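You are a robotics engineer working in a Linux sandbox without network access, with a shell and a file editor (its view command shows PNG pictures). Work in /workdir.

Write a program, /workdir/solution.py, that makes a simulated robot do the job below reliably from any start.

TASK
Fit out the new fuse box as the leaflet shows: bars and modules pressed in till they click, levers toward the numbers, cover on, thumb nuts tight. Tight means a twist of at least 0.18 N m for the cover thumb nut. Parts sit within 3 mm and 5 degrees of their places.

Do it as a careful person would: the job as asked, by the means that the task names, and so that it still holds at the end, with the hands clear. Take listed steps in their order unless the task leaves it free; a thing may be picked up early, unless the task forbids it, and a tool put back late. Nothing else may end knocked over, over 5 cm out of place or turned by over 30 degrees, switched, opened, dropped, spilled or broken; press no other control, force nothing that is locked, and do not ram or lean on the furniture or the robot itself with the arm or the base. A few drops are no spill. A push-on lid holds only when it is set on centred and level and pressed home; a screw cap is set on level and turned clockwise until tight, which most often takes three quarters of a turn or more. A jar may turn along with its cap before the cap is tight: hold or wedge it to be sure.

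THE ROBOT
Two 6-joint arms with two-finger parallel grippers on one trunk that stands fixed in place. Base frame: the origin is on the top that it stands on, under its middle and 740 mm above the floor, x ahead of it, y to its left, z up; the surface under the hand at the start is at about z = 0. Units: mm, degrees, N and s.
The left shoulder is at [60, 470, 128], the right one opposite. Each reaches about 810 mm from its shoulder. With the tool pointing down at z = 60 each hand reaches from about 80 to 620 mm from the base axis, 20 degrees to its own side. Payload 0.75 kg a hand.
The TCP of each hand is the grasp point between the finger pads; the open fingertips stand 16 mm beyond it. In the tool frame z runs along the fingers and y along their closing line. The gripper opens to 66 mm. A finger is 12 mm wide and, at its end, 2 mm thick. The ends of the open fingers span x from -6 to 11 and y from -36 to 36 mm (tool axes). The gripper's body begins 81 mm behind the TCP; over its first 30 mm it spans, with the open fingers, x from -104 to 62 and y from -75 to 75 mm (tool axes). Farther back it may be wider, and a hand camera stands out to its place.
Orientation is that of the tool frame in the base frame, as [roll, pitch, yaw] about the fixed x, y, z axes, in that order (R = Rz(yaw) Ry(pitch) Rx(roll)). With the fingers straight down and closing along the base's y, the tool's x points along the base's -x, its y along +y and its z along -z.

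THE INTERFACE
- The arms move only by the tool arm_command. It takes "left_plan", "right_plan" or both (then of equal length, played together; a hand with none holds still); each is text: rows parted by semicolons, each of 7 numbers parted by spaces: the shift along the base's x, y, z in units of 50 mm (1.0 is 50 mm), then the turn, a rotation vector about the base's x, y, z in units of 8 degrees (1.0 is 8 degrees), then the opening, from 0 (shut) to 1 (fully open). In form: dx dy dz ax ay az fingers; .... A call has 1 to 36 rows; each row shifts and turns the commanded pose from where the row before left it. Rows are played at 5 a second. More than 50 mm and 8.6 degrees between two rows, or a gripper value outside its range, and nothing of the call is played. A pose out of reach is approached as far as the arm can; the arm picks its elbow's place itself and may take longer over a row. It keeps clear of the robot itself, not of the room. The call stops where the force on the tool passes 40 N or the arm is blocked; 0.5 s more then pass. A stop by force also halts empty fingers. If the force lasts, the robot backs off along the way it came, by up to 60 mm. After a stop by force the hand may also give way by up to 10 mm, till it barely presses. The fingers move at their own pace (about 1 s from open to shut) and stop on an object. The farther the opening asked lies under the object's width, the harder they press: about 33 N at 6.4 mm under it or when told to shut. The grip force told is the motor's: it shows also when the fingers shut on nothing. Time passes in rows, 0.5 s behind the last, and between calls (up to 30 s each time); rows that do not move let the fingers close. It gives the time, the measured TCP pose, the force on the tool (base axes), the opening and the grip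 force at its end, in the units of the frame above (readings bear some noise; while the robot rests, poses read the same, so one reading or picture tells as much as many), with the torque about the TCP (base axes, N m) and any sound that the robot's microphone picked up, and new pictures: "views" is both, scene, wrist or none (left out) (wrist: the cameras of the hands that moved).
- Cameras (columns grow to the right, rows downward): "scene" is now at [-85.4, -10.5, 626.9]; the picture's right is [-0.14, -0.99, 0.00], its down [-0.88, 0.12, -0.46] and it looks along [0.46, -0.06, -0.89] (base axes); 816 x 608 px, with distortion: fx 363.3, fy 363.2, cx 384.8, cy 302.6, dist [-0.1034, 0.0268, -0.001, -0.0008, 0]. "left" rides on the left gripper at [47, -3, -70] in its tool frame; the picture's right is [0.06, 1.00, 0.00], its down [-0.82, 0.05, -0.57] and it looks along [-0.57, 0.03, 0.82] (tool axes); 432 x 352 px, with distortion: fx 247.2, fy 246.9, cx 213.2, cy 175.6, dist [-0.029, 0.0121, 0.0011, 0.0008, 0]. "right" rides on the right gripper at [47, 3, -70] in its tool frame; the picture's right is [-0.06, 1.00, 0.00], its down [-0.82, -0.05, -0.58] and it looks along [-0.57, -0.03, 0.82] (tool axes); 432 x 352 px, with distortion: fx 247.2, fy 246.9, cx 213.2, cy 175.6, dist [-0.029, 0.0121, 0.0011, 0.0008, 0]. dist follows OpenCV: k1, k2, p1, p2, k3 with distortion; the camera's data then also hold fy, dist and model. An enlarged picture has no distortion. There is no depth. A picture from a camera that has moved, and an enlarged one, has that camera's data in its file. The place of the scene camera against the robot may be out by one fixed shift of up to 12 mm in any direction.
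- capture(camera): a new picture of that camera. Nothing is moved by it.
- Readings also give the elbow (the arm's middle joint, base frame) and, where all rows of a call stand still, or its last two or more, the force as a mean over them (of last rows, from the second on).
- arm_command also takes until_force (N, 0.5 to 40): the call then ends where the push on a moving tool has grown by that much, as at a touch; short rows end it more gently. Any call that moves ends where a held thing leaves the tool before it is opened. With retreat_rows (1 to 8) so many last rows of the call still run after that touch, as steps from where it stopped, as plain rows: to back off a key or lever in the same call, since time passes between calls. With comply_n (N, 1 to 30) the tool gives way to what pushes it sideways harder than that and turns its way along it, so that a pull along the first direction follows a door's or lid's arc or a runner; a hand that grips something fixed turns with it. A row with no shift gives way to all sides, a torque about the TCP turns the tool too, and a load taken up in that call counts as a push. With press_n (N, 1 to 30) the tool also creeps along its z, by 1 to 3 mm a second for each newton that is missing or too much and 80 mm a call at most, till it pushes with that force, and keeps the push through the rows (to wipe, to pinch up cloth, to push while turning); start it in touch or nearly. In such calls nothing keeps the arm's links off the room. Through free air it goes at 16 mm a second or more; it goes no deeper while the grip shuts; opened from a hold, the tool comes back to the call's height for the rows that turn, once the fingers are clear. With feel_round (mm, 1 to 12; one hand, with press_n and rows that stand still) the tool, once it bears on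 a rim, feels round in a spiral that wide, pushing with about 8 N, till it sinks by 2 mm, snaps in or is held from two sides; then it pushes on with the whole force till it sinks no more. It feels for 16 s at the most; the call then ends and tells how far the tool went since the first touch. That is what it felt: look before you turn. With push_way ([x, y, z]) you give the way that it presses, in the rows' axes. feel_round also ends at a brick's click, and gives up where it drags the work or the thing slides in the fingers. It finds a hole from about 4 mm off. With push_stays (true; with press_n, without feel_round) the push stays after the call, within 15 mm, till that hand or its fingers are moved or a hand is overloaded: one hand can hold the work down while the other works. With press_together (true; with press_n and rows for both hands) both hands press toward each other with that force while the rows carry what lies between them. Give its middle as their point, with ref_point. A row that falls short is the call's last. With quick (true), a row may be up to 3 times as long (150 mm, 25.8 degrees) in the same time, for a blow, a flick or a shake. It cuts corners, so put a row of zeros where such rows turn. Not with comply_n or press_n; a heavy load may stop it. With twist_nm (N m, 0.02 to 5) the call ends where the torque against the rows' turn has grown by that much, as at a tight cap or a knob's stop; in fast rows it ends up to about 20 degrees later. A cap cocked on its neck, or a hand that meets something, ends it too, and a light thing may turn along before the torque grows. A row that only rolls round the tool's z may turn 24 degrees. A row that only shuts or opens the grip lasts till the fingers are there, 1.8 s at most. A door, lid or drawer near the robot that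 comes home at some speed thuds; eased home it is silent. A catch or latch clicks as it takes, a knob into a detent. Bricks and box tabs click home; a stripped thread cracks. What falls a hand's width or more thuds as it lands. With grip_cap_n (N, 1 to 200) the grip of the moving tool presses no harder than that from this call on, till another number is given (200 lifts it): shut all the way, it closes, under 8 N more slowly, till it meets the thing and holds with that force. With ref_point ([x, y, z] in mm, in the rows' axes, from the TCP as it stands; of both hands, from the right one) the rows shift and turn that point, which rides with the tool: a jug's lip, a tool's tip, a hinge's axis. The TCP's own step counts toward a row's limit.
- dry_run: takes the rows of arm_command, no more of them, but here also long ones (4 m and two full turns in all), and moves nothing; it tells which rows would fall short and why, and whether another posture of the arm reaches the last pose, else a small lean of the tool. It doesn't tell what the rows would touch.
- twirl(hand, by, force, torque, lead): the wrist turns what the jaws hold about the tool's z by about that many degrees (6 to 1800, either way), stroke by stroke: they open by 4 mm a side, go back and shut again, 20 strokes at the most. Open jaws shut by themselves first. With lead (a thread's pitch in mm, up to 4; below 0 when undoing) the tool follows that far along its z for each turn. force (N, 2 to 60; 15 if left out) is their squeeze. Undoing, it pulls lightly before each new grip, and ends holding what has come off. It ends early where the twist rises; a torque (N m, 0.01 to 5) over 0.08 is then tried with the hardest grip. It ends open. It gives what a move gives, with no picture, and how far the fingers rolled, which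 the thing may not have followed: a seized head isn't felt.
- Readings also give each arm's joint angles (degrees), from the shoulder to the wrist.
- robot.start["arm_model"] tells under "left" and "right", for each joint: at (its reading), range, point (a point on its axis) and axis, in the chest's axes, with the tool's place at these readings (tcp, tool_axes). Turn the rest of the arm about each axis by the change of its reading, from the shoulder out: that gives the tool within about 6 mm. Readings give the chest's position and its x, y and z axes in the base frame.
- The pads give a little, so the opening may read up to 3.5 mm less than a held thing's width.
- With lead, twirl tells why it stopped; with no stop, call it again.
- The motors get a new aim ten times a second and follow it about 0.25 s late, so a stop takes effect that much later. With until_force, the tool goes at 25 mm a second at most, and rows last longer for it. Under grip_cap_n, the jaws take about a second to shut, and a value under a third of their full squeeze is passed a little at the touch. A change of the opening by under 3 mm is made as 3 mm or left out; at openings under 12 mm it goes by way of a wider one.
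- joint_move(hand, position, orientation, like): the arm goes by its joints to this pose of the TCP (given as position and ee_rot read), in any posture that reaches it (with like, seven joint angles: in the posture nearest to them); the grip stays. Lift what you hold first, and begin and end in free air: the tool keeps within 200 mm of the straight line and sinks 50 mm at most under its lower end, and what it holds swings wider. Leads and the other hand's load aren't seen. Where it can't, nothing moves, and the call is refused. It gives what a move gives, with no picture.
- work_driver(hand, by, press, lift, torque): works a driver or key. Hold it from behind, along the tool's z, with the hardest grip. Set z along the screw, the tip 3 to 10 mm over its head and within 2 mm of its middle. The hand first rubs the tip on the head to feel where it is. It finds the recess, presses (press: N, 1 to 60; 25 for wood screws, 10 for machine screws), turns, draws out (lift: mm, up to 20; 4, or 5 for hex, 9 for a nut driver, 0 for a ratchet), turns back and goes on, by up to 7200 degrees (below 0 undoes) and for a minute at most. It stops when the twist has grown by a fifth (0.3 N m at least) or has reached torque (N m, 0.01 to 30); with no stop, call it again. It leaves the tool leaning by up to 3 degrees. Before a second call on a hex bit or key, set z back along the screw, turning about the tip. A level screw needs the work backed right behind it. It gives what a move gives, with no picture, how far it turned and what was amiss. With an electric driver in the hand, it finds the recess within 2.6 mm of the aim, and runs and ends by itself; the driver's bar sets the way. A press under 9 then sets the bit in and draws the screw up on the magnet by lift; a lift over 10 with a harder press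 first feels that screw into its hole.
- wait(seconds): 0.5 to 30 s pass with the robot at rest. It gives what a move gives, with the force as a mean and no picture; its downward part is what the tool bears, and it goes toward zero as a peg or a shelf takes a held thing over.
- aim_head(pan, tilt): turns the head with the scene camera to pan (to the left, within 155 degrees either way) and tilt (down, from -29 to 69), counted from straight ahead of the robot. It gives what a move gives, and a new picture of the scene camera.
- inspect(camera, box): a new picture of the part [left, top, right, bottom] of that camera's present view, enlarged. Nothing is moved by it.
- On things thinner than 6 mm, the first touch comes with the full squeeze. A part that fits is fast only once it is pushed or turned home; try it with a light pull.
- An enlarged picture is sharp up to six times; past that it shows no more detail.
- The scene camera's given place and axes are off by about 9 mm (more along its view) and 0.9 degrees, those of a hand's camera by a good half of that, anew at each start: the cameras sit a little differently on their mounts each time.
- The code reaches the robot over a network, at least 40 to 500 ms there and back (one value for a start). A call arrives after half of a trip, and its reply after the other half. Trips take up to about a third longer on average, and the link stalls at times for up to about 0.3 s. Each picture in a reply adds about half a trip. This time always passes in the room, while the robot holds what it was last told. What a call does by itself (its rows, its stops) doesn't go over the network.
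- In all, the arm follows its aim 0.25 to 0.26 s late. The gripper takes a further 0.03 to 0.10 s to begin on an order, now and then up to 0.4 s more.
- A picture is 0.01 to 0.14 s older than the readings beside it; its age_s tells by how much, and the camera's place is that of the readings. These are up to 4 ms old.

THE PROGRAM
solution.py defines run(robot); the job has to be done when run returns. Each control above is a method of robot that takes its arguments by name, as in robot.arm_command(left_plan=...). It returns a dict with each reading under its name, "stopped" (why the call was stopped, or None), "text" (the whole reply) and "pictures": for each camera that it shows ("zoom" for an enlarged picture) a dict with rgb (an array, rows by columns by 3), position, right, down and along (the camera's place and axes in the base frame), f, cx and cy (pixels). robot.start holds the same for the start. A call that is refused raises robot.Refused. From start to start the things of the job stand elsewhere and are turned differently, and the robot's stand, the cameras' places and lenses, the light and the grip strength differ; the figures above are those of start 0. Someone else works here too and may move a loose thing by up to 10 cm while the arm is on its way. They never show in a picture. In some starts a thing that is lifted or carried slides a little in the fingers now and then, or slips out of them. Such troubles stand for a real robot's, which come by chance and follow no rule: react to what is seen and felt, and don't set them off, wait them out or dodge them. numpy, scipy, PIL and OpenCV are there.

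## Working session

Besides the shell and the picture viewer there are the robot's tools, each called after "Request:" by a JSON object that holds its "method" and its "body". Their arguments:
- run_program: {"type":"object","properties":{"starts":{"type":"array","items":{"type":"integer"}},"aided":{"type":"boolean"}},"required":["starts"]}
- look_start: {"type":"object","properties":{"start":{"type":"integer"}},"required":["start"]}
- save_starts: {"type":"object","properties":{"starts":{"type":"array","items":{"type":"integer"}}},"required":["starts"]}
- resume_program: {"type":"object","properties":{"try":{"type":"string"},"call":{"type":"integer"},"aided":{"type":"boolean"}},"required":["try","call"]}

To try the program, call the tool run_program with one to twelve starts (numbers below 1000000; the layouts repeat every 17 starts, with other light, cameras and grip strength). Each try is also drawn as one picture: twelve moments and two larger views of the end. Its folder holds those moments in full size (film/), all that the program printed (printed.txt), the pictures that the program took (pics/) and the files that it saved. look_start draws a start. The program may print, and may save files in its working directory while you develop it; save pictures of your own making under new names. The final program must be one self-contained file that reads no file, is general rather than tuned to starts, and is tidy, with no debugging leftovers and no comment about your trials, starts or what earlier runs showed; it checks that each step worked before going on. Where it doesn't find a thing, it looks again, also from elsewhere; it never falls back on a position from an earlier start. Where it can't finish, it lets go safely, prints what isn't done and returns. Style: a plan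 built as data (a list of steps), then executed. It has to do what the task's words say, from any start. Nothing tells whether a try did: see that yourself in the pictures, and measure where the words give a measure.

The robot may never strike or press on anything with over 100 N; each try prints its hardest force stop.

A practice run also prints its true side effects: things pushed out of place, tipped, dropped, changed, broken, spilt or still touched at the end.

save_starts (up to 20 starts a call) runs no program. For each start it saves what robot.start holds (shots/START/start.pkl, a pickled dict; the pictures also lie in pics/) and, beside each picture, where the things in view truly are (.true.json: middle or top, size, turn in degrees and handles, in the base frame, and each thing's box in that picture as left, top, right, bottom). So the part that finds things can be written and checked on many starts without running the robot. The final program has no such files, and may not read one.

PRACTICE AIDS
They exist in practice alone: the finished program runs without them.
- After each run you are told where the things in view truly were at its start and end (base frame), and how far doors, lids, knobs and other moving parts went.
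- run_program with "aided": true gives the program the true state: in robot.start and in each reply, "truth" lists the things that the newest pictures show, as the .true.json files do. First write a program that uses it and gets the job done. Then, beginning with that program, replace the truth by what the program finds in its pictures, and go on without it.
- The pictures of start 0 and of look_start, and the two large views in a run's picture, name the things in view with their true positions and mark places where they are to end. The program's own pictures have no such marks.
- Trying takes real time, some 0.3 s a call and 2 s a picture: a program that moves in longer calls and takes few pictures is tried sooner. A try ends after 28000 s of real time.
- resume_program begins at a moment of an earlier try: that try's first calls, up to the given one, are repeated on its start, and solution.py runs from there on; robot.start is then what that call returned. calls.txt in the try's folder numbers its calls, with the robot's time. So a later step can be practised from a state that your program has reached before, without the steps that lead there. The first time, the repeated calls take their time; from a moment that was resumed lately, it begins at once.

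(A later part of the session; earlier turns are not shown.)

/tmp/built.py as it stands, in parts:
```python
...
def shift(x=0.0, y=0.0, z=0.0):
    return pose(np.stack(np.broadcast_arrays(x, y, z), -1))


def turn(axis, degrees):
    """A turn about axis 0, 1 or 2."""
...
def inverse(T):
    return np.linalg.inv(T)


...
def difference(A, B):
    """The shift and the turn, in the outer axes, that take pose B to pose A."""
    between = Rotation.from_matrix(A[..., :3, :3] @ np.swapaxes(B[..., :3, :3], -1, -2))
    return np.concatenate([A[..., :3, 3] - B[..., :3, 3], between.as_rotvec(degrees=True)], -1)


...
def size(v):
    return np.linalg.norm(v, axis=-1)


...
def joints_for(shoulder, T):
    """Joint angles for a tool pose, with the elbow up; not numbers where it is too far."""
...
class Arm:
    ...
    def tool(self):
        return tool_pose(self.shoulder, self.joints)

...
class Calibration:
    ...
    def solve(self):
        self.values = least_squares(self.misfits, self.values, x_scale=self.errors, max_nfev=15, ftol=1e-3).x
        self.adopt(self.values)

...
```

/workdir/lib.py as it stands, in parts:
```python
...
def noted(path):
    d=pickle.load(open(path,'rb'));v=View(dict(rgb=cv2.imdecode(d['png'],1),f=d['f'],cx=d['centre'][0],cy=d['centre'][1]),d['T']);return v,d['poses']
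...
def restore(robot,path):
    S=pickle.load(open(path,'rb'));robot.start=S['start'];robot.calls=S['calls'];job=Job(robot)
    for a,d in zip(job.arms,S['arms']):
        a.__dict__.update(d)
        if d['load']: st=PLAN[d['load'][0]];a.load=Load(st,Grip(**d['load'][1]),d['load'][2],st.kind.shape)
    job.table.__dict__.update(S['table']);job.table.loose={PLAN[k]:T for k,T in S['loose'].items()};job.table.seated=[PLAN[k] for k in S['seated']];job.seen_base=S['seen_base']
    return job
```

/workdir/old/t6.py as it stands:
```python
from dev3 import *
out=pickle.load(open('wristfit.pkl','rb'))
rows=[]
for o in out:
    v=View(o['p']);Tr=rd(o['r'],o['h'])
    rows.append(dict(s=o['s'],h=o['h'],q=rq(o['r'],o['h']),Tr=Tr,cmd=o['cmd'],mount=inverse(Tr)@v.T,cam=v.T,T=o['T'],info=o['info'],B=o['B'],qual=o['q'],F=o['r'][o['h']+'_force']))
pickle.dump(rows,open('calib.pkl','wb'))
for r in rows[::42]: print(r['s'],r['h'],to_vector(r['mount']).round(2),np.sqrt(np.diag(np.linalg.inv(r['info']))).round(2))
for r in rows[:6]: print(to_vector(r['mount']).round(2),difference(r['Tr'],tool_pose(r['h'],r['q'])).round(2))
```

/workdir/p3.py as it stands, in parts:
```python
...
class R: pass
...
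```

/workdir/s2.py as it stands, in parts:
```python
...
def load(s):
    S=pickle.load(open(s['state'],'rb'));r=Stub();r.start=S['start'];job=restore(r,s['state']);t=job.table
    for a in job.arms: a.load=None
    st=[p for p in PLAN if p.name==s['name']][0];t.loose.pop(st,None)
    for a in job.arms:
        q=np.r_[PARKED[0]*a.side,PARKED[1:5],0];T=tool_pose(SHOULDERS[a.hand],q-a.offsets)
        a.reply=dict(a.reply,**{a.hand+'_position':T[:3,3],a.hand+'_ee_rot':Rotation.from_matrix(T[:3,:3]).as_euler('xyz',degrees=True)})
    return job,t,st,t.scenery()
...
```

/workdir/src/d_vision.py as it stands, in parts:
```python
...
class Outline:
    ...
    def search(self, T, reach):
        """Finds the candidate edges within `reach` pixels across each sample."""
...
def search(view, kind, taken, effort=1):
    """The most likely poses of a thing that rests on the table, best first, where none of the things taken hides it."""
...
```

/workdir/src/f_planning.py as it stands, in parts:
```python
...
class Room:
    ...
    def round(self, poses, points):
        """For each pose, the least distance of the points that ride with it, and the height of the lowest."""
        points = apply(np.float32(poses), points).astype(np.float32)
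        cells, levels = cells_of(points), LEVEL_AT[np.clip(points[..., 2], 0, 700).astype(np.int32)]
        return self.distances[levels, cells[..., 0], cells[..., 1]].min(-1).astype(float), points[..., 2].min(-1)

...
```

View /workdir/view/m.png

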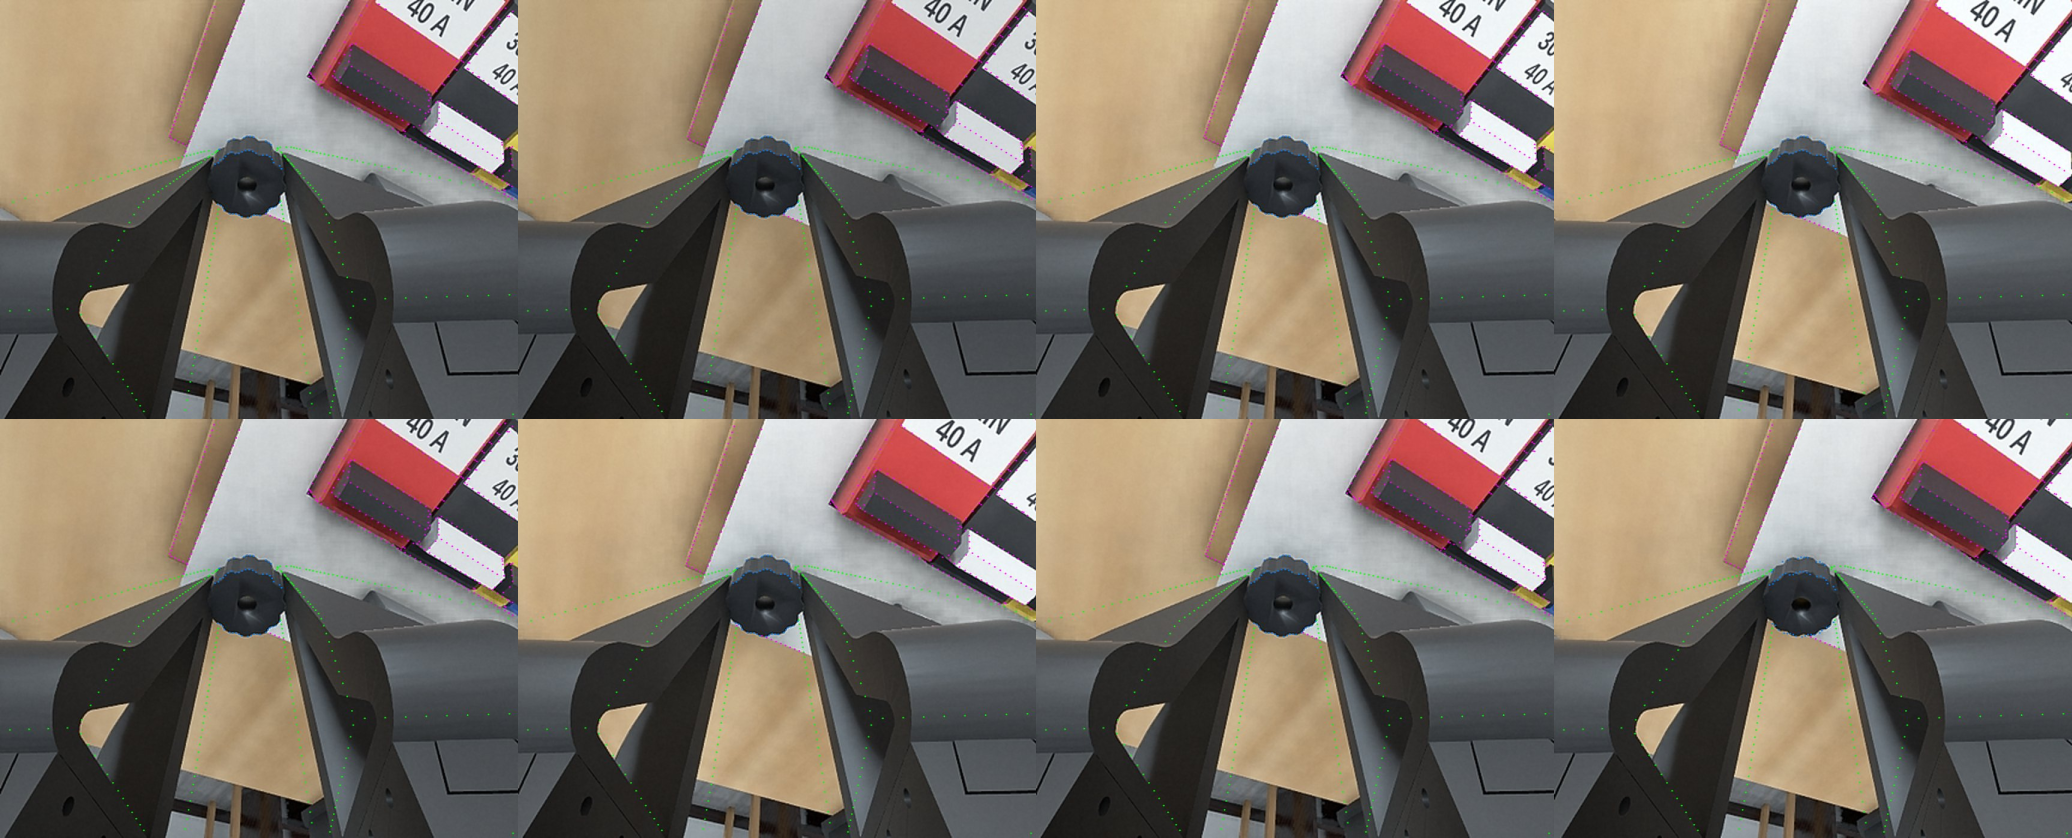

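```bash
cd /workdir; python - <<'EOF'
import re
s=open('runs/035_start103/replies.txt').read()
for b in re.split(r'\n(?=c\d+ )',s):
    n=int(b.split()[0][1:])
    if 734<=n<=780:
        g=lambda k:(re.search(k+r': (.*)',b) or [0,''])[1]
        print(b.split('\n')[0][:45],g('right_position'),g('right_ee_rot'),g('right_joint angles'),g('right_force'))
        if n in (744,):print(b)
EOF
```

```text
c734 arm_command {'right_plan': 4} [424.1, -467.1, 105.9] [179.3, 2.1, -42.7] [-0.1, 6.5, 0.0, 105.8, 1.0, 69.7, -137.8] [0.3, -0.9, -2.0]
c736 arm_command {'right_plan': 15} [219.8, -154.3, 145.2] [179.7, 1.7, 30.9] [62.8, 2.1, 0.0, 103.5, 0.6, 75.9, -148.3] [1.1, 1.0, 1.8]
c738 arm_command {'right_plan': 3} [224.7, -154.0, 134.0] [-179.7, 3.5, 30.5] [61.3, 3.9, 0.0, 103.5, 2.1, 75.4, -149.8] [-0.4, -0.1, 1.7]
c740 arm_command {'right_plan': 3} [224.1, -154.9, 121.1] [180.0, 3.9, 30.4] [61.4, 4.8, 0.0, 105.0, 2.1, 73.5, -149.8] [0.2, 0.4, 0.0]
c742 arm_command {'right_plan': 3} [224.7, -153.6, 114.6] [-179.9, 3.9, 30.5] [61.4, 5.4, 0.0, 105.5, 2.1, 72.3, -149.9] [1.0, 0.5, 1.2]
c744 arm_command {'right_plan': 3} [225.1, -153.9, 113.4] [-179.8, 3.5, 30.1] [61.3, 5.3, 0.0, 105.9, 2.1, 71.8, -149.5] [2.4, 4.4, -0.1]
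c744 arm_command {'right_plan': 3}
time_s: 1096.4
left_position: [411.6, 539.7, 401.6]
left_ee_rot: [112.6, 25.3, 112.1]
left_force: [-0.5, 0.0, 0.0]
left_mean force: [-0.34, 0.14, -0.26]
left_moment: [0.0, -0.04, -0.01]
left_gripper_width: 64.7
left_finger_force: 0.0
left_joint angles: [-10.3, -34.8, 0.0, 112.7, -3.0, 32.5, -59.8]
left_elbow: [-59.9, 448.1, 408.0]
right_position: [225.1, -153.9, 113.4]
right_ee_rot: [-179.8, 3.5, 30.1]
right_force: [2.4, 4.4, -0.1]
right_mean force: [1.47, 2.65, -0.26]
right_moment: [-0.08, 0.04, 0.01]
right_gripper_width: 24.4
right_finger_force: 33.3
right_joint angles: [61.3, 5.3, 0.0, 105.9, 2.1, 71.8, -149.5]
right_elbow: [101.9, -394.1, 420.9]
right joints allow a turn about the tool's z of: [320.0, -20.0]
chest position: [-0.0, -0.0, 128.1]
chest axes: [[1.0, 0.0, 0.0], [0.0, 1.0, 0.0], [0.0, 0.0, 1.0]]
head pan, tilt: [-21.5, 62.4]
c746 arm_command {'right_plan': 3} [225.0, -154.7, 114.6] [-179.9, 3.3, 30.0] [61.3, 5.0, 0.0, 106.0, 1.9, 71.7, -149.4] [1.4, 2.7, -0.7]
c748 arm_command {'right_plan': 3} [224.9, -154.6, 114.5] [-180.0, 3.6, 30.4] [61.4, 5.2, 0.0, 105.8, 1.9, 72.1, -149.7] [-0.4, -2.7, -1.4]
c750 arm_command {'right_plan': 6, 'until_for [225.2, -153.9, 106.7] [-179.8, 3.2, 30.4] [61.4, 5.6, 0.0, 106.9, 1.9, 70.2, -149.7] [-1.2, -0.5, 13.8]
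c752 arm_command {'right_plan': 3} [224.4, -153.7, 115.5] [179.9, 3.3, 30.3] [61.6, 5.1, 0.0, 105.7, 1.7, 72.0, -149.3] [0.4, 0.8, -1.9]
c753 arm_command {'right_plan': 3} [224.9, -153.7, 115.5] [-179.7, 3.5, 30.5] [61.3, 5.1, 0.0, 105.7, 2.1, 72.0, -149.9] [-0.1, 1.4, 1.7]
c755 arm_command {'right_plan': 3} [224.3, -155.3, 113.2] [-179.9, 3.8, 30.4] [61.3, 5.2, 0.0, 106.0, 2.1, 72.0, -149.9] [-0.4, 0.1, 0.5]
c757 arm_command {'right_plan': 3} [224.2, -154.6, 113.4] [179.8, 3.9, 30.4] [61.5, 5.4, 0.0, 105.8, 1.9, 72.2, -149.6] [-1.0, -2.3, 0.3]
c759 arm_command {'right_plan': 3} [224.2, -154.0, 114.3] [179.9, 3.7, 30.1] [61.5, 5.3, 0.0, 105.7, 1.9, 72.1, -149.3] [1.6, 2.3, -1.5]
c761 arm_command {'right_plan': 6, 'until_for [225.1, -152.9, 106.4] [180.0, 2.9, 30.0] [61.6, 5.7, 0.0, 106.8, 1.6, 70.0, -149.1] [-0.1, -1.6, 13.4]
c763 arm_command {'right_plan': 3} [225.6, -152.2, 115.3] [-179.9, 3.0, 30.0] [61.6, 5.2, 0.0, 105.7, 1.7, 71.6, -149.1] [0.7, 0.8, -2.9]
c764 arm_command {'right_plan': 3} [222.6, -152.1, 115.3] [-179.7, 3.4, 30.3] [61.8, 5.1, 0.0, 105.7, 2.0, 71.9, -149.2] [0.4, -0.1, 0.2]
c766 arm_command {'right_plan': 3} [223.3, -154.8, 113.3] [179.7, 3.5, 30.5] [61.7, 5.2, 0.0, 106.1, 1.6, 71.9, -149.4] [0.4, 1.1, 0.7]
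c768 arm_command {'right_plan': 3} [224.1, -155.2, 113.9] [-179.9, 3.8, 30.1] [61.3, 5.2, 0.0, 106.0, 2.1, 72.1, -149.5] [-1.2, -1.8, -0.2]
c770 arm_command {'right_plan': 3} [224.4, -153.8, 114.4] [-179.9, 3.5, 30.2] [61.5, 5.2, 0.0, 105.8, 1.9, 71.9, -149.5] [-0.9, -1.9, -0.5]
c772 arm_command {'right_plan': 6, 'until_for [224.5, -153.4, 106.4] [-179.7, 3.1, 30.2] [61.5, 5.5, 0.0, 107.0, 1.9, 69.9, -149.5] [0.2, -1.8, 13.0]
c774 arm_command {'right_plan': 3} [223.8, -153.3, 117.5] [-179.5, 3.0, 30.3] [61.6, 4.6, 0.0, 105.9, 2.0, 71.7, -149.4] [0.0, 0.9, -2.1]
c775 arm_command {'right_plan': 3} [224.7, -153.6, 117.5] [-179.8, 2.8, 30.4] [61.6, 4.7, 0.0, 105.9, 1.7, 71.7, -149.4] [0.0, -1.0, 0.7]
c777 arm_command {'right_plan': 3} [223.5, -153.6, 113.3] [180.0, 3.7, 30.4] [61.6, 5.4, 0.0, 105.8, 2.0, 71.9, -149.6] [-0.5, -2.7, -0.2]
c779 arm_command {'right_plan': 6, 'until_for [222.6, -152.6, 105.4] [-179.6, 3.3, 30.5] [61.7, 5.7, 0.0, 107.0, 2.1, 69.9, -149.5] [-2.0, -1.7, 15.9]
```

```bash
cd /workdir; cat > /tmp/t4.py <<'EOF'
from p3 import *
import re
r=R();r.Refused=Exception;job=restore(r,'runs/033_start103/state_10.pkl');arm=job.arms[1]
s=open('runs/035_start103/replies.txt').read();rep={}
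for b in re.split(r'\n(?=c\d+ )',s):
    n=int(b.split()[0][1:]);g=lambda k:eval((re.search(k+r': (.*)',b) or [0,'0'])[1])
    rep[n]={'right_position':g('right_position'),'right_ee_rot':g('right_ee_rot')}
print(arm.offsets,arm.shoulder)
for note_,c in ((30,738),(33,740),(36,742),(39,744),(42,746),(45,748),(48,750),(51,753),(54,755),(57,757),(60,759)):
    v,P=noted(f'runs/035_start103/n{note_:04d}.pkl');arm.reply=rep[c]
    base,fing,nut=P;tool=v.T@inverse(arm.mount);in_hand=inverse(tool)@nut
    seat=PLAN[11].seat;off=difference(inverse(base)@nut,seat)
    k=round(-difference(inverse(base)@nut,seat)[5]/30)
    seats=seat@turn(2,np.arange(0,360,30.));seat=min(seats,key=lambda S:size(difference(inverse(base)@nut,S)[3:]))
    target=base@shift(z=15)@seat@inverse(in_hand)
    print(c,difference(tool,arm.tool),'target-q',joints_for(arm.shoulder,target)-arm.joints,difference(target,arm.tool))
EOF
python /tmp/t4.py
```

```text
[ 0.98  0.44  0.08 -0.63 -2.34 -1.89] [  59.37 -470.43  128.94]
738 [ 1.57 -0.63  0.26 -0.06 -0.01 -0.01] target-q [ 0.14  1.23  2.5  -0.07 -3.58  0.15] [ -0.87  -0.48 -20.2   -0.18  -0.02  -0.07]
740 [ 1.74 -0.62  0.1  -0.04 -0.01  0.05] target-q [ 0.04  0.39  0.89  0.02 -1.55  0.08] [ 0.    0.62 -6.85  0.24 -0.13 -0.08]
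742 [ 1.77 -0.5  -0.24 -0.08 -0.08  0.  ] target-q [ 0.06 -0.18  0.31 -0.04 -0.3   0.21] [-0.49 -0.43 -0.4   0.12 -0.11 -0.15]
744 [ 1.58 -0.59  0.37 -0.1  -0.    0.04] target-q [ 0.23 -0.11  0.05 -0.22  0.16  0.1 ] [-1.03 -0.38  0.49 -0.18 -0.14  0.21]
746 [ 1.89 -0.62  0.21 -0.1   0.02  0.06] target-q [ 0.14  0.21 -0.14  0.01  0.18 -0.12] [-0.83  0.48 -0.64 -0.21  0.13  0.26]
748 [ 2.   -0.39  0.2  -0.09 -0.07  0.04] target-q [ 0.16  0.01  0.08 -0.03 -0.15  0.24] [-0.82  0.49 -0.47  0.03 -0.05 -0.06]
750 [ 2.05 -0.42 -0.23 -0.08 -0.05  0.02] target-q [ 0.11 -0.34 -1.   -0.    1.74  0.38] [-0.85 -0.06  7.08 -0.35  0.19 -0.23]
753 [ 1.49 -0.39  0.44 -0.05 -0.04 -0.04] target-q [ 0.13  0.2   0.01 -0.03  0.14  0.26] [-0.94 -0.2  -1.31 -0.33  0.14 -0.11]
755 [ 1.45 -0.25  0.04 -0.13 -0.    0.05] target-q [ 0.18  0.03 -0.23 -0.11  0.04  0.33] [-0.21  1.31  0.91  0.08 -0.17 -0.11]
757 [ 1.68 -0.25  0.34 -0.03 -0.06 -0.03] target-q [ 0.09 -0.22  0.13 -0.04 -0.35  0.26] [-0.13  0.71  0.73  0.36 -0.24 -0.16]
759 [ 1.67 -0.68  0.16 -0.05 -0.1   0.05] target-q [ 0.11 -0.14  0.26 -0.17 -0.32 -0.01] [-0.24 -0.18 -0.4   0.11 -0.23  0.17]
```

```bash
cd /workdir; cat > /tmp/t5.py <<'EOF'
from p3 import *
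import re
for run,state in (('035_start103','033_start103'),('033_start103',)*2,('033_start105',)*2,('033_start106',)*2,('033_start92',)*2,('033_start77',)*2):
    r=R();r.Refused=Exception;job=restore(r,f'runs/{state}/state_prep.pkl');c0=r.calls
    s=open(f'runs/{run}/replies.txt').read();rep={}
    for b in re.split(r'\n(?=c\d+ )',s):
        n=int(b.split()[0][1:]);g=lambda k:eval((re.search(k+r': (.*)',b) or [0,'0'])[1])
        rep[n]={h+k:g(h+k) for h in ('left','right') for k in ('_position','_ee_rot')}
    rows={'left':[],'right':[]}
    for l in open(f'runs/{run}/log.txt'):
        w=l.split()
        if len(w)>3 and w[3]=='load' and int(w[1][1:])>c0 and int(w[1][1:])-1 in rep:
            d=pickle.load(open(f'runs/{run}/n{int(w[0]):04d}.pkl','rb'))
            for a in job.arms:
                a.reply=rep[int(w[1][1:])-1];tool=d['T']@inverse(a.mount)
                if size(tool[:3,3]-a.tool[:3,3])<10: rows[a.hand].append(np.r_[difference(inverse(a.tool)@tool,np.eye(4)),difference(tool,a.tool)[:3]])
    for a in job.arms:
        x=np.array(rows[a.hand])
        if len(x): print(run,a.hand,len(x),'mount',a.read_mount[:3,3],'tool-frame',np.median(x,0)[:6],'sd',x.std(0)[:3],'base-frame',np.median(x,0)[6:],'sd',x.std(0)[6:])
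EOF
python /tmp/t5.py
```

```text
035_start103 right 29 mount [ 46.43   2.31 -69.83] tool-frame [ 1.13  1.29 -0.26 -0.07 -0.03 -0.02] sd [0.45 0.27 0.17] base-frame [ 1.67 -0.39  0.22] sd [0.42 0.47 0.17]
033_start103 left 3 mount [ 47.17  -2.62 -69.14] tool-frame [ 0.18 -0.14 -0.94 -0.07 -0.1  -0.01] sd [0.56 0.26 0.84] base-frame [ 0.13 -0.17  0.18] sd [0.32 0.91 1.14]
033_start103 right 148 mount [ 46.43   2.31 -69.83] tool-frame [ 1.17 -0.02 -0.19 -0.01  0.01 -0.01] sd [0.45 0.62 0.29] base-frame [ 0.24 -1.17  0.18] sd [0.57 0.71 0.33]
033_start105 left 31 mount [ 47.49  -2.68 -69.17] tool-frame [-0.25 -0.27 -0.13  0.05 -0.   -0.06] sd [0.35 0.2  0.22] base-frame [-0.28 -0.19 -0.02] sd [0.22 0.37 0.22]
033_start105 right 116 mount [ 47.44   3.43 -70.23] tool-frame [ 0.31 -0.59  0.17  0.02 -0.04 -0.02] sd [0.58 0.28 0.29] base-frame [-0.44  0.54 -0.16] sd [0.49 0.32 0.26]
033_start106 left 9 mount [ 47.08  -2.76 -68.97] tool-frame [-0.21 -0.42 -0.21  0.06 -0.05 -0.01] sd [0.54 0.22 0.34] base-frame [ 0.21  0.5  -0.16] sd [0.19 0.31 0.23]
033_start106 right 140 mount [ 46.94   1.88 -70.12] tool-frame [ 0.92  0.72  0.01 -0.02 -0.09  0.06] sd [0.78 0.46 0.52] base-frame [-0.37 -1.05 -0.04] sd [0.79 0.43 0.49]
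033_start92 left 57 mount [ 46.93  -3.08 -68.98] tool-frame [ 0.32  0.39 -0.01  0.03  0.06 -0.04] sd [0.35 0.37 0.27] base-frame [ 0.28  0.14 -0.02] sd [0.32 0.39 0.29]
033_start92 right 117 mount [ 47.66   2.25 -69.98] tool-frame [ 0.12  1.17 -0.03  0.    0.02 -0.04] sd [0.41 0.44 0.23] base-frame [-1.12 -0.29  0.02] sd [0.44 0.41 0.21]
033_start77 left 59 mount [ 47.66  -3.08 -69.42] tool-frame [-0.43  0.19  0.17 -0.04 -0.02 -0.02] sd [0.32 0.2  0.32] base-frame [ 0.15 -0.37 -0.2 ] sd [0.39 0.32 0.32]
033_start77 right 85 mount [ 47.03   3.35 -69.95] tool-frame [ 0.74 -0.38 -0.06 -0.01  0.01 -0.01] sd [0.52 0.26 0.27] base-frame [-0.35  0.68  0.06] sd [0.46 0.31 0.24]
```

```bash
cd /workdir; python - <<'EOF'
s=open('/tmp/t5.py').read()
s=s.replace("np.r_[difference(inverse(a.tool)@tool,np.eye(4)),difference(tool,a.tool)[:3]]","np.r_[a.tool[:3,:3].ravel(),difference(tool,a.tool)[:3],a.tool[:3,3],int(w[1][1:])]")
s=s[:s.index("        if len(x): print")]+'''        if len(x)>25:
            A=np.vstack([np.c_[r[:9].reshape(3,3),np.eye(3)] for r in x]);y=x[:,9:12].ravel();p=np.linalg.solve(A.T@A+0.3*np.eye(6),A.T@y);e=(y-A@p).reshape(-1,3)
            print(run,a.hand,len(x),p,'resid',1.48*np.median(np.abs(e),0),'step',1.48*np.median(np.abs(np.diff(e,axis=0)),0)/1.41)
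            if run=='033_start103' and a.hand=='right': print(np.c_[x[:,9:]][::5])
'''
open('/tmp/t6.py','w').write(s)
EOF
python /tmp/t6.py; python - <<'EOF'
import json
print(open('/workdir/runs/035_start103/pics/'+sorted(__import__('os').listdir('/workdir/runs/035_start103/pics'))[10]).read()[:400] if 0 else '')
EOF
sed -n 1,3p runs/035_start103/calls.txt; cat runs/035_start103/pics/*zoom.json | head -c 600
```

```text
035_start103 right 29 [ 0.81  0.6  -0.12  0.71 -0.41  0.09] resid [0.19 0.18 0.11] step [0.2  0.15 0.16]
033_start103 right 148 [ 0.81  0.61 -0.26  0.71 -0.43 -0.03] resid [0.15 0.13 0.19] step [0.13 0.13 0.18]
[[   1.09    0.07    0.78  399.53   -3.76   17.36  128.  ]
 [   1.34    0.29    0.29  348.77 -191.58  128.11  154.  ]
 [   1.3     0.43    0.21  347.79 -192.41   64.61  166.  ]
 [   1.3     0.12    0.31  354.08 -280.72  128.76  222.  ]
 [   1.33    0.45    0.24  353.45 -281.35   63.83  233.  ]
 [  -0.2    -0.23    0.59  494.72 -610.93   25.9   280.  ]
 [  -0.15   -1.15    0.23  286.09 -163.86  160.41  306.  ]
 [   0.21   -1.61    0.11  285.02 -163.7    94.36  318.  ]
 [   0.31   -1.33   -0.13  286.08 -205.88  183.2   344.  ]
 [   0.09   -1.42    0.19  286.54 -199.61  103.57  354.  ]
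 [   0.25   -1.18    0.05  286.89 -199.6    90.03  368.  ]
 [   0.05   -1.12    0.19  289.55 -229.28  105.33  392.  ]
 [   0.19   -1.44    0.09  288.38 -226.4    93.91  404.  ]
 [   0.29   -1.23    0.8   277.58 -423.35  147.33  431.  ]
 [   0.21   -1.21    0.08  289.27 -245.76  103.98  441.  ]
 [   0.24   -1.2     0.18  290.19 -245.99   89.49  455.  ]
 [   0.22   -1.2     0.26  291.33 -264.23  104.91  479.  ]
 [   0.14   -1.47    0.21  291.28 -262.84   93.19  491.  ]
 [   0.23   -1.28    0.28  291.82 -285.48  183.34  517.  ]
 [   0.1    -1.2     0.09  291.66 -280.51   93.92  528.  ]
 [   1.05    0.44    0.41  199.47 -607.24   64.82  556.  ]
 [   0.88    0.56    0.16  297.3  -305.98  103.35  566.  ]
 [   1.43    0.46   -0.    293.18 -303.98   90.56  579.  ]
 [   1.8    -0.23    0.3   261.03 -581.75   14.7   623.  ]
 [   0.18   -1.28    0.37  294.6  -323.11  186.42  649.  ]
 [   0.24   -1.2     0.05  294.79 -317.23   93.99  661.  ]
 [   0.43   -1.45    1.18  119.36   48.82  143.35  689.  ]
 [  -0.08   -1.44    0.21  237.48 -238.71   92.25  700.  ]
 [   0.36   -1.62   -0.18  224.11 -142.36  110.91  727.  ]
 [  -0.3    -0.92    0.29  237.19 -338.66  116.54  848.  ]]
033_start105 left 31 [-0.22 -0.13 -0.86 -0.19 -0.1  -0.8 ] resid [0.15 0.15 0.19] step [0.1  0.16 0.25]
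033_start105 right 116 [-0.18 -0.55  0.23 -0.07  0.66  0.09] resid [0.14 0.12 0.19] step [0.17 0.12 0.19]
033_start106 right 140 [ 0.17  0.89  0.    0.33 -0.88 -0.01] resid [0.19 0.12 0.2 ] step [0.18 0.13 0.22]
033_start92 left 57 [ 0.41  0.22 -0.92  0.39 -0.06 -0.91] resid [0.15 0.16 0.19] step [0.12 0.18 0.17]
033_start92 right 117 [-0.38  0.67  0.05 -0.51 -0.61  0.08] resid [0.16 0.17 0.17] step [0.15 0.17 0.17]
033_start77 left 59 [-0.33  0.32 -0.68 -0.19 -0.18 -0.8 ] resid [0.13 0.15 0.23] step [0.15 0.13 0.22]
033_start77 right 85 [ 0.23 -0.53 -0.01  0.09  0.61  0.11] resid [0.16 0.13 0.24] step [0.19 0.14 0.22]

1 2.7 s arm_command
2 6.0 s arm_command
3 6.3 s inspect
{"position": [269.1, -130.4, 168.9], "right": [0.4487, -0.8935, 0.0188], "down": [-0.7159, -0.3468, 0.6061], "along": [-0.5351, -0.2854, -0.7951], "f": 240.5, "cx": 215.1, "cy": 174.8, "age_s": 0.036}{"position": [267.1, -132.6, 167.6], "right": [0.4557, -0.8901, 0.0004], "down": [-0.7184, -0.3676, 0.5905], "along": [-0.5256, -0.2694, -0.807], "f": 240.5, "cx": 215.1, "cy": 174.8, "age_s": 0.021}{"position": [267.4, -131.2, 168.1], "right": [0.4577, -0.8891, 0.0011], "down": [-0.7103, -0.3649, 0.6019], "along": [-0.5348, -0.2764, -0.7985], "f": 240.5, "cx": 215.1, "cy": 174.8, "age_s": 0.026}{
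```

```bash
cd /workdir; ls; wc -l src/*; cat src/e_arm.py
```

```text
__pycache__
b1.py
b2.py
b3.py
basefit.pkl
bench.py
build.py
cal.pkl
calib.pkl
crop.py
dev0.py
dev1.py
dev2.py
dev3.py
dev_drop.py
dev_full.py
drops.pkl
ed.py
f1.py
f2.py
f3.py
f4.py
f5.py
lg
lga
lib.py
lint.py
modfit.pkl
mods.pkl
mont.py
old
p1.py
p2.py
p3.py
p4.py
p5.py
pics
q.py
rp.py
runs
s1.py
s2.py
s2lib.py
shots
slips.py
solution.py
src
start0
surv34.pkl
surv38.pkl
surv40.pkl
surv42.pkl
surv44.pkl
surv47.pkl
surv48.pkl
surv50.pkl
t20.py
u1.py
u2.py
u2b.py
u3.py
v1.py
v2.py
v3.py
v4.py
v5.py
v6.py
view
w1.py
wristfit.pkl
zfit.pkl
   156 src/a_geometry.py
   162 src/b_shapes.py
   288 src/c_parts.py
   472 src/d_vision.py
   156 src/e_arm.py
   192 src/f_planning.py
   228 src/g_table.py
    87 src/h_calibration.py
   435 src/i_job.py
  2176 total


# ---------------------------------------------------------------------------
# An arm: its soft joints, the errors of its readings and its camera
# ---------------------------------------------------------------------------

ROW_SHIFT, ROW_TURN, MOST_ROWS = 45.0, 8.2, 36
TUCKED = np.array([0.0, -15.0, 80.0, 0.0, 105.0, 0.0])
STIFFNESS = np.array([3.0, 6.0, 5.0, 2.0, 2.0, 1.0])  # N m per degree


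def friction(q):
    """How far each joint trails its aim."""
    return np.array([0.125, 0.0016 * wrist_reach(q), 0.35, 0.13, 0.19, 0.12])


def sag(q):
    """How far each joint hangs beyond its aim."""
    return np.array([0, 0.0023 * wrist_reach(q), 0.5 * np.sin(np.radians(q[1] + q[2])), 0, 0, 0])


def steps_between(a, b, step=ROW_SHIFT, angle=ROW_TURN):
    """Evenly spaced poses after a, up to b."""
    change = difference(b, a)
    count = int(np.ceil(max(size(change[:3]) / step, size(change[3:]) / angle, 1e-6)))
    return moved(a, np.arange(1, count + 1)[:, None] / count * change)


def joint_steps(shoulder, corners, step=36.0, angle=7.2):
    """Joint angles along straight lines between the corners, evenly spaced in the tool's motion."""
    fine = np.vstack([np.linspace(a, b, 24, endpoint=False) for a, b in zip(corners, corners[1:])] + [corners[-1]])
    poses = tool_pose(shoulder, fine)
    change = difference(poses[1:], poses[:-1])
    effort = np.r_[0, np.cumsum(np.maximum(size(change[:, :3]) / step, size(change[:, 3:]) / angle) + 1e-6)]
    marks = np.linspace(0, effort[-1], int(np.ceil(effort[-1])) + 1)[1:]
    return np.column_stack([np.interp(marks, effort, joint) for joint in fine.T])


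class Arm:
    """Poses and joint angles are the true ones, as far as they are known, unless they are called `read`."""

    def __init__(self, robot, hand):
        self.robot, self.hand, self.reply = robot, hand, robot.start
        self.side = 1 if hand == "left" else -1
        self.read_mount = inverse(self.read_pose) @ camera_pose(robot.start["pictures"][hand])
        self.offsets, self.shoulder, self.mount = np.zeros(6), SHOULDERS[hand], self.read_mount
        self.opening, self.lead = FULL_OPENING, np.zeros(6)
        self.load, self.caught = None, False

    @property
    def read_pose(self):
        rotation = Rotation.from_euler("xyz", self.reply[self.hand + "_ee_rot"], degrees=True)
        return pose(self.reply[self.hand + "_position"], rotation.as_matrix())

    @property
    def joints(self):
        return joints_for(SHOULDERS[self.hand], self.read_pose) + self.offsets

    @property
    def tool(self):
        return tool_pose(self.shoulder, self.joints)

    @property
    def width(self):
        return self.reply[self.hand + "_gripper_width"]

    @property
    def holds(self):
        return abs(self.width - self.load.grip.width + 1) < 4.5

    def take(self, reply):
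        """Keeps the readings and minds any click. After a stop the aim is the measured pose."""
        self.reply = reply
        self.caught |= any(line.startswith("heard") and ("snap" in line or "click" in line) for line in reply["text"].splitlines())
        if reply["stopped"]:
            self.lead = sag(self.joints)
        return reply

    def aim(self, q, lead):
        return tool_pose(SHOULDERS[self.hand], q - self.offsets + lead - sag(q))

    def rows(self, aims):
        """Rows from the present aim through others."""
        corners = [self.aim(self.joints, self.lead), *aims]
        poses = np.vstack([corners[:1]] + [steps_between(a, b) for a, b in zip(corners, corners[1:])])
        return self.still(len(poses) - 1) + np.c_[difference(poses[1:], poses[:-1]) / (50, 50, 50, 8, 8, 8), np.zeros(len(poses) - 1)]

    def still(self, count):
        return np.tile([0, 0, 0, 0, 0, 0, self.opening / FULL_OPENING], (count, 1))

    def play(self, rows, **options):
        for first in range(0, len(rows), MOST_ROWS):
            plan = {self.hand + "_plan": as_text(rows[first:first + MOST_ROWS])}
            if self.take(self.robot.arm_command(**plan, **options))["stopped"]:
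                break
        return self.reply

    def follow(self, path, rest=1, touching=False, **options):
        """Goes through a list of joint angles. Each joint's aim leads it by as much as friction holds it back."""
        if joint_margin(path).min() < -8:
            raise Trouble("the place is out of reach")
        last, lead, aims = self.joints, self.lead, []
        for q in path:
            moving = np.abs(q - last) > 0.06
            lead, last = np.where(moving, np.sign(q - last) * friction(q), lead), np.where(moving, q, last)
            aims.append(self.aim(last, lead))
        if not self.play(np.vstack([self.rows(aims), self.still(rest)]), **options)["stopped"]:
            self.lead = lead + (last - self.joints) * (1.0 if touching else 0.4)
        elif not touching:
            raise Trouble(f"the {self.hand} arm was stopped ({self.reply['stopped']})")
        return self.reply

    def glide(self, *poses, step=25.0, **options):
        """Goes in straight lines through the poses."""
        corners = [self.tool, *poses]
        line = np.vstack([steps_between(a, b, step, 6.0) for a, b in zip(corners, corners[1:])])
        return self.follow(joints_for(self.shoulder, line), **options)

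    def reach(self, T, within):
        """Goes straight to a pose nearby, till the fingers' ends are that near it."""
        for _ in range(4):
            off = apply(self.tool, FINGER_END) - apply(T, FINGER_END)
            if size(off * (1, 1, 0.6)) < within and size(difference(T, self.tool)[3:]) < 0.9:
                break
            self.glide(T, rest=2, step=15)
            if size(difference(T, self.tool)[:3]) > 4 and self.reply[self.hand + "_force"][2] > 9:
                raise Trouble("something is in the fingers' way")

    def bear(self, point, force, shares):
        """Bears straight down at a point, reaching the force by these shares of the change, a row each."""
        q = self.joints
        frames = joint_frames(self.shoulder, q)
        torques = np.array([T[:3, axis] @ np.cross(point - T[:3, 3], (0, 0, -1)) / 1000 for T, axis in zip(frames, JOINT_AXES)])
        lead = np.sign(torques) * friction(q) * (0, 1, 1, 0, 0, 0) * min(force / 4, 1) + force * torques / STIFFNESS
        if not self.play(self.rows([self.aim(q, self.lead + share * (lead - self.lead)) for share in shares]))["stopped"]:
            self.lead = lead + q - self.joints

    def press(self, point, force):
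        """Presses straight down at a point for a moment and eases off again."""
        self.bear(point, force, (0.25, 0.5, 0.75, 1, 1))
        self.bear(point, 1.0, (0.5, 1))

    def set_opening(self, opening, **options):
        self.opening = min(opening, FULL_OPENING)
        return self.play(self.still(2), **options)

    def look(self):
        """A view from the hand's camera, and the joint angles read with it."""
        height, width = self.robot.start["pictures"][self.hand]["rgb"].shape[:2]
        picture = self.robot.inspect(camera=self.hand, box=[0, 0, width, height])["pictures"]["zoom"]
        read = joints_for(SHOULDERS[self.hand], camera_pose(picture) @ inverse(self.read_mount))
        return View(picture, tool_pose(self.shoulder, read + self.offsets) @ self.mount), read


def as_text(rows):
    return ";".join(" ".join(f"{value:.5f}" for value in row) for row in rows)
```

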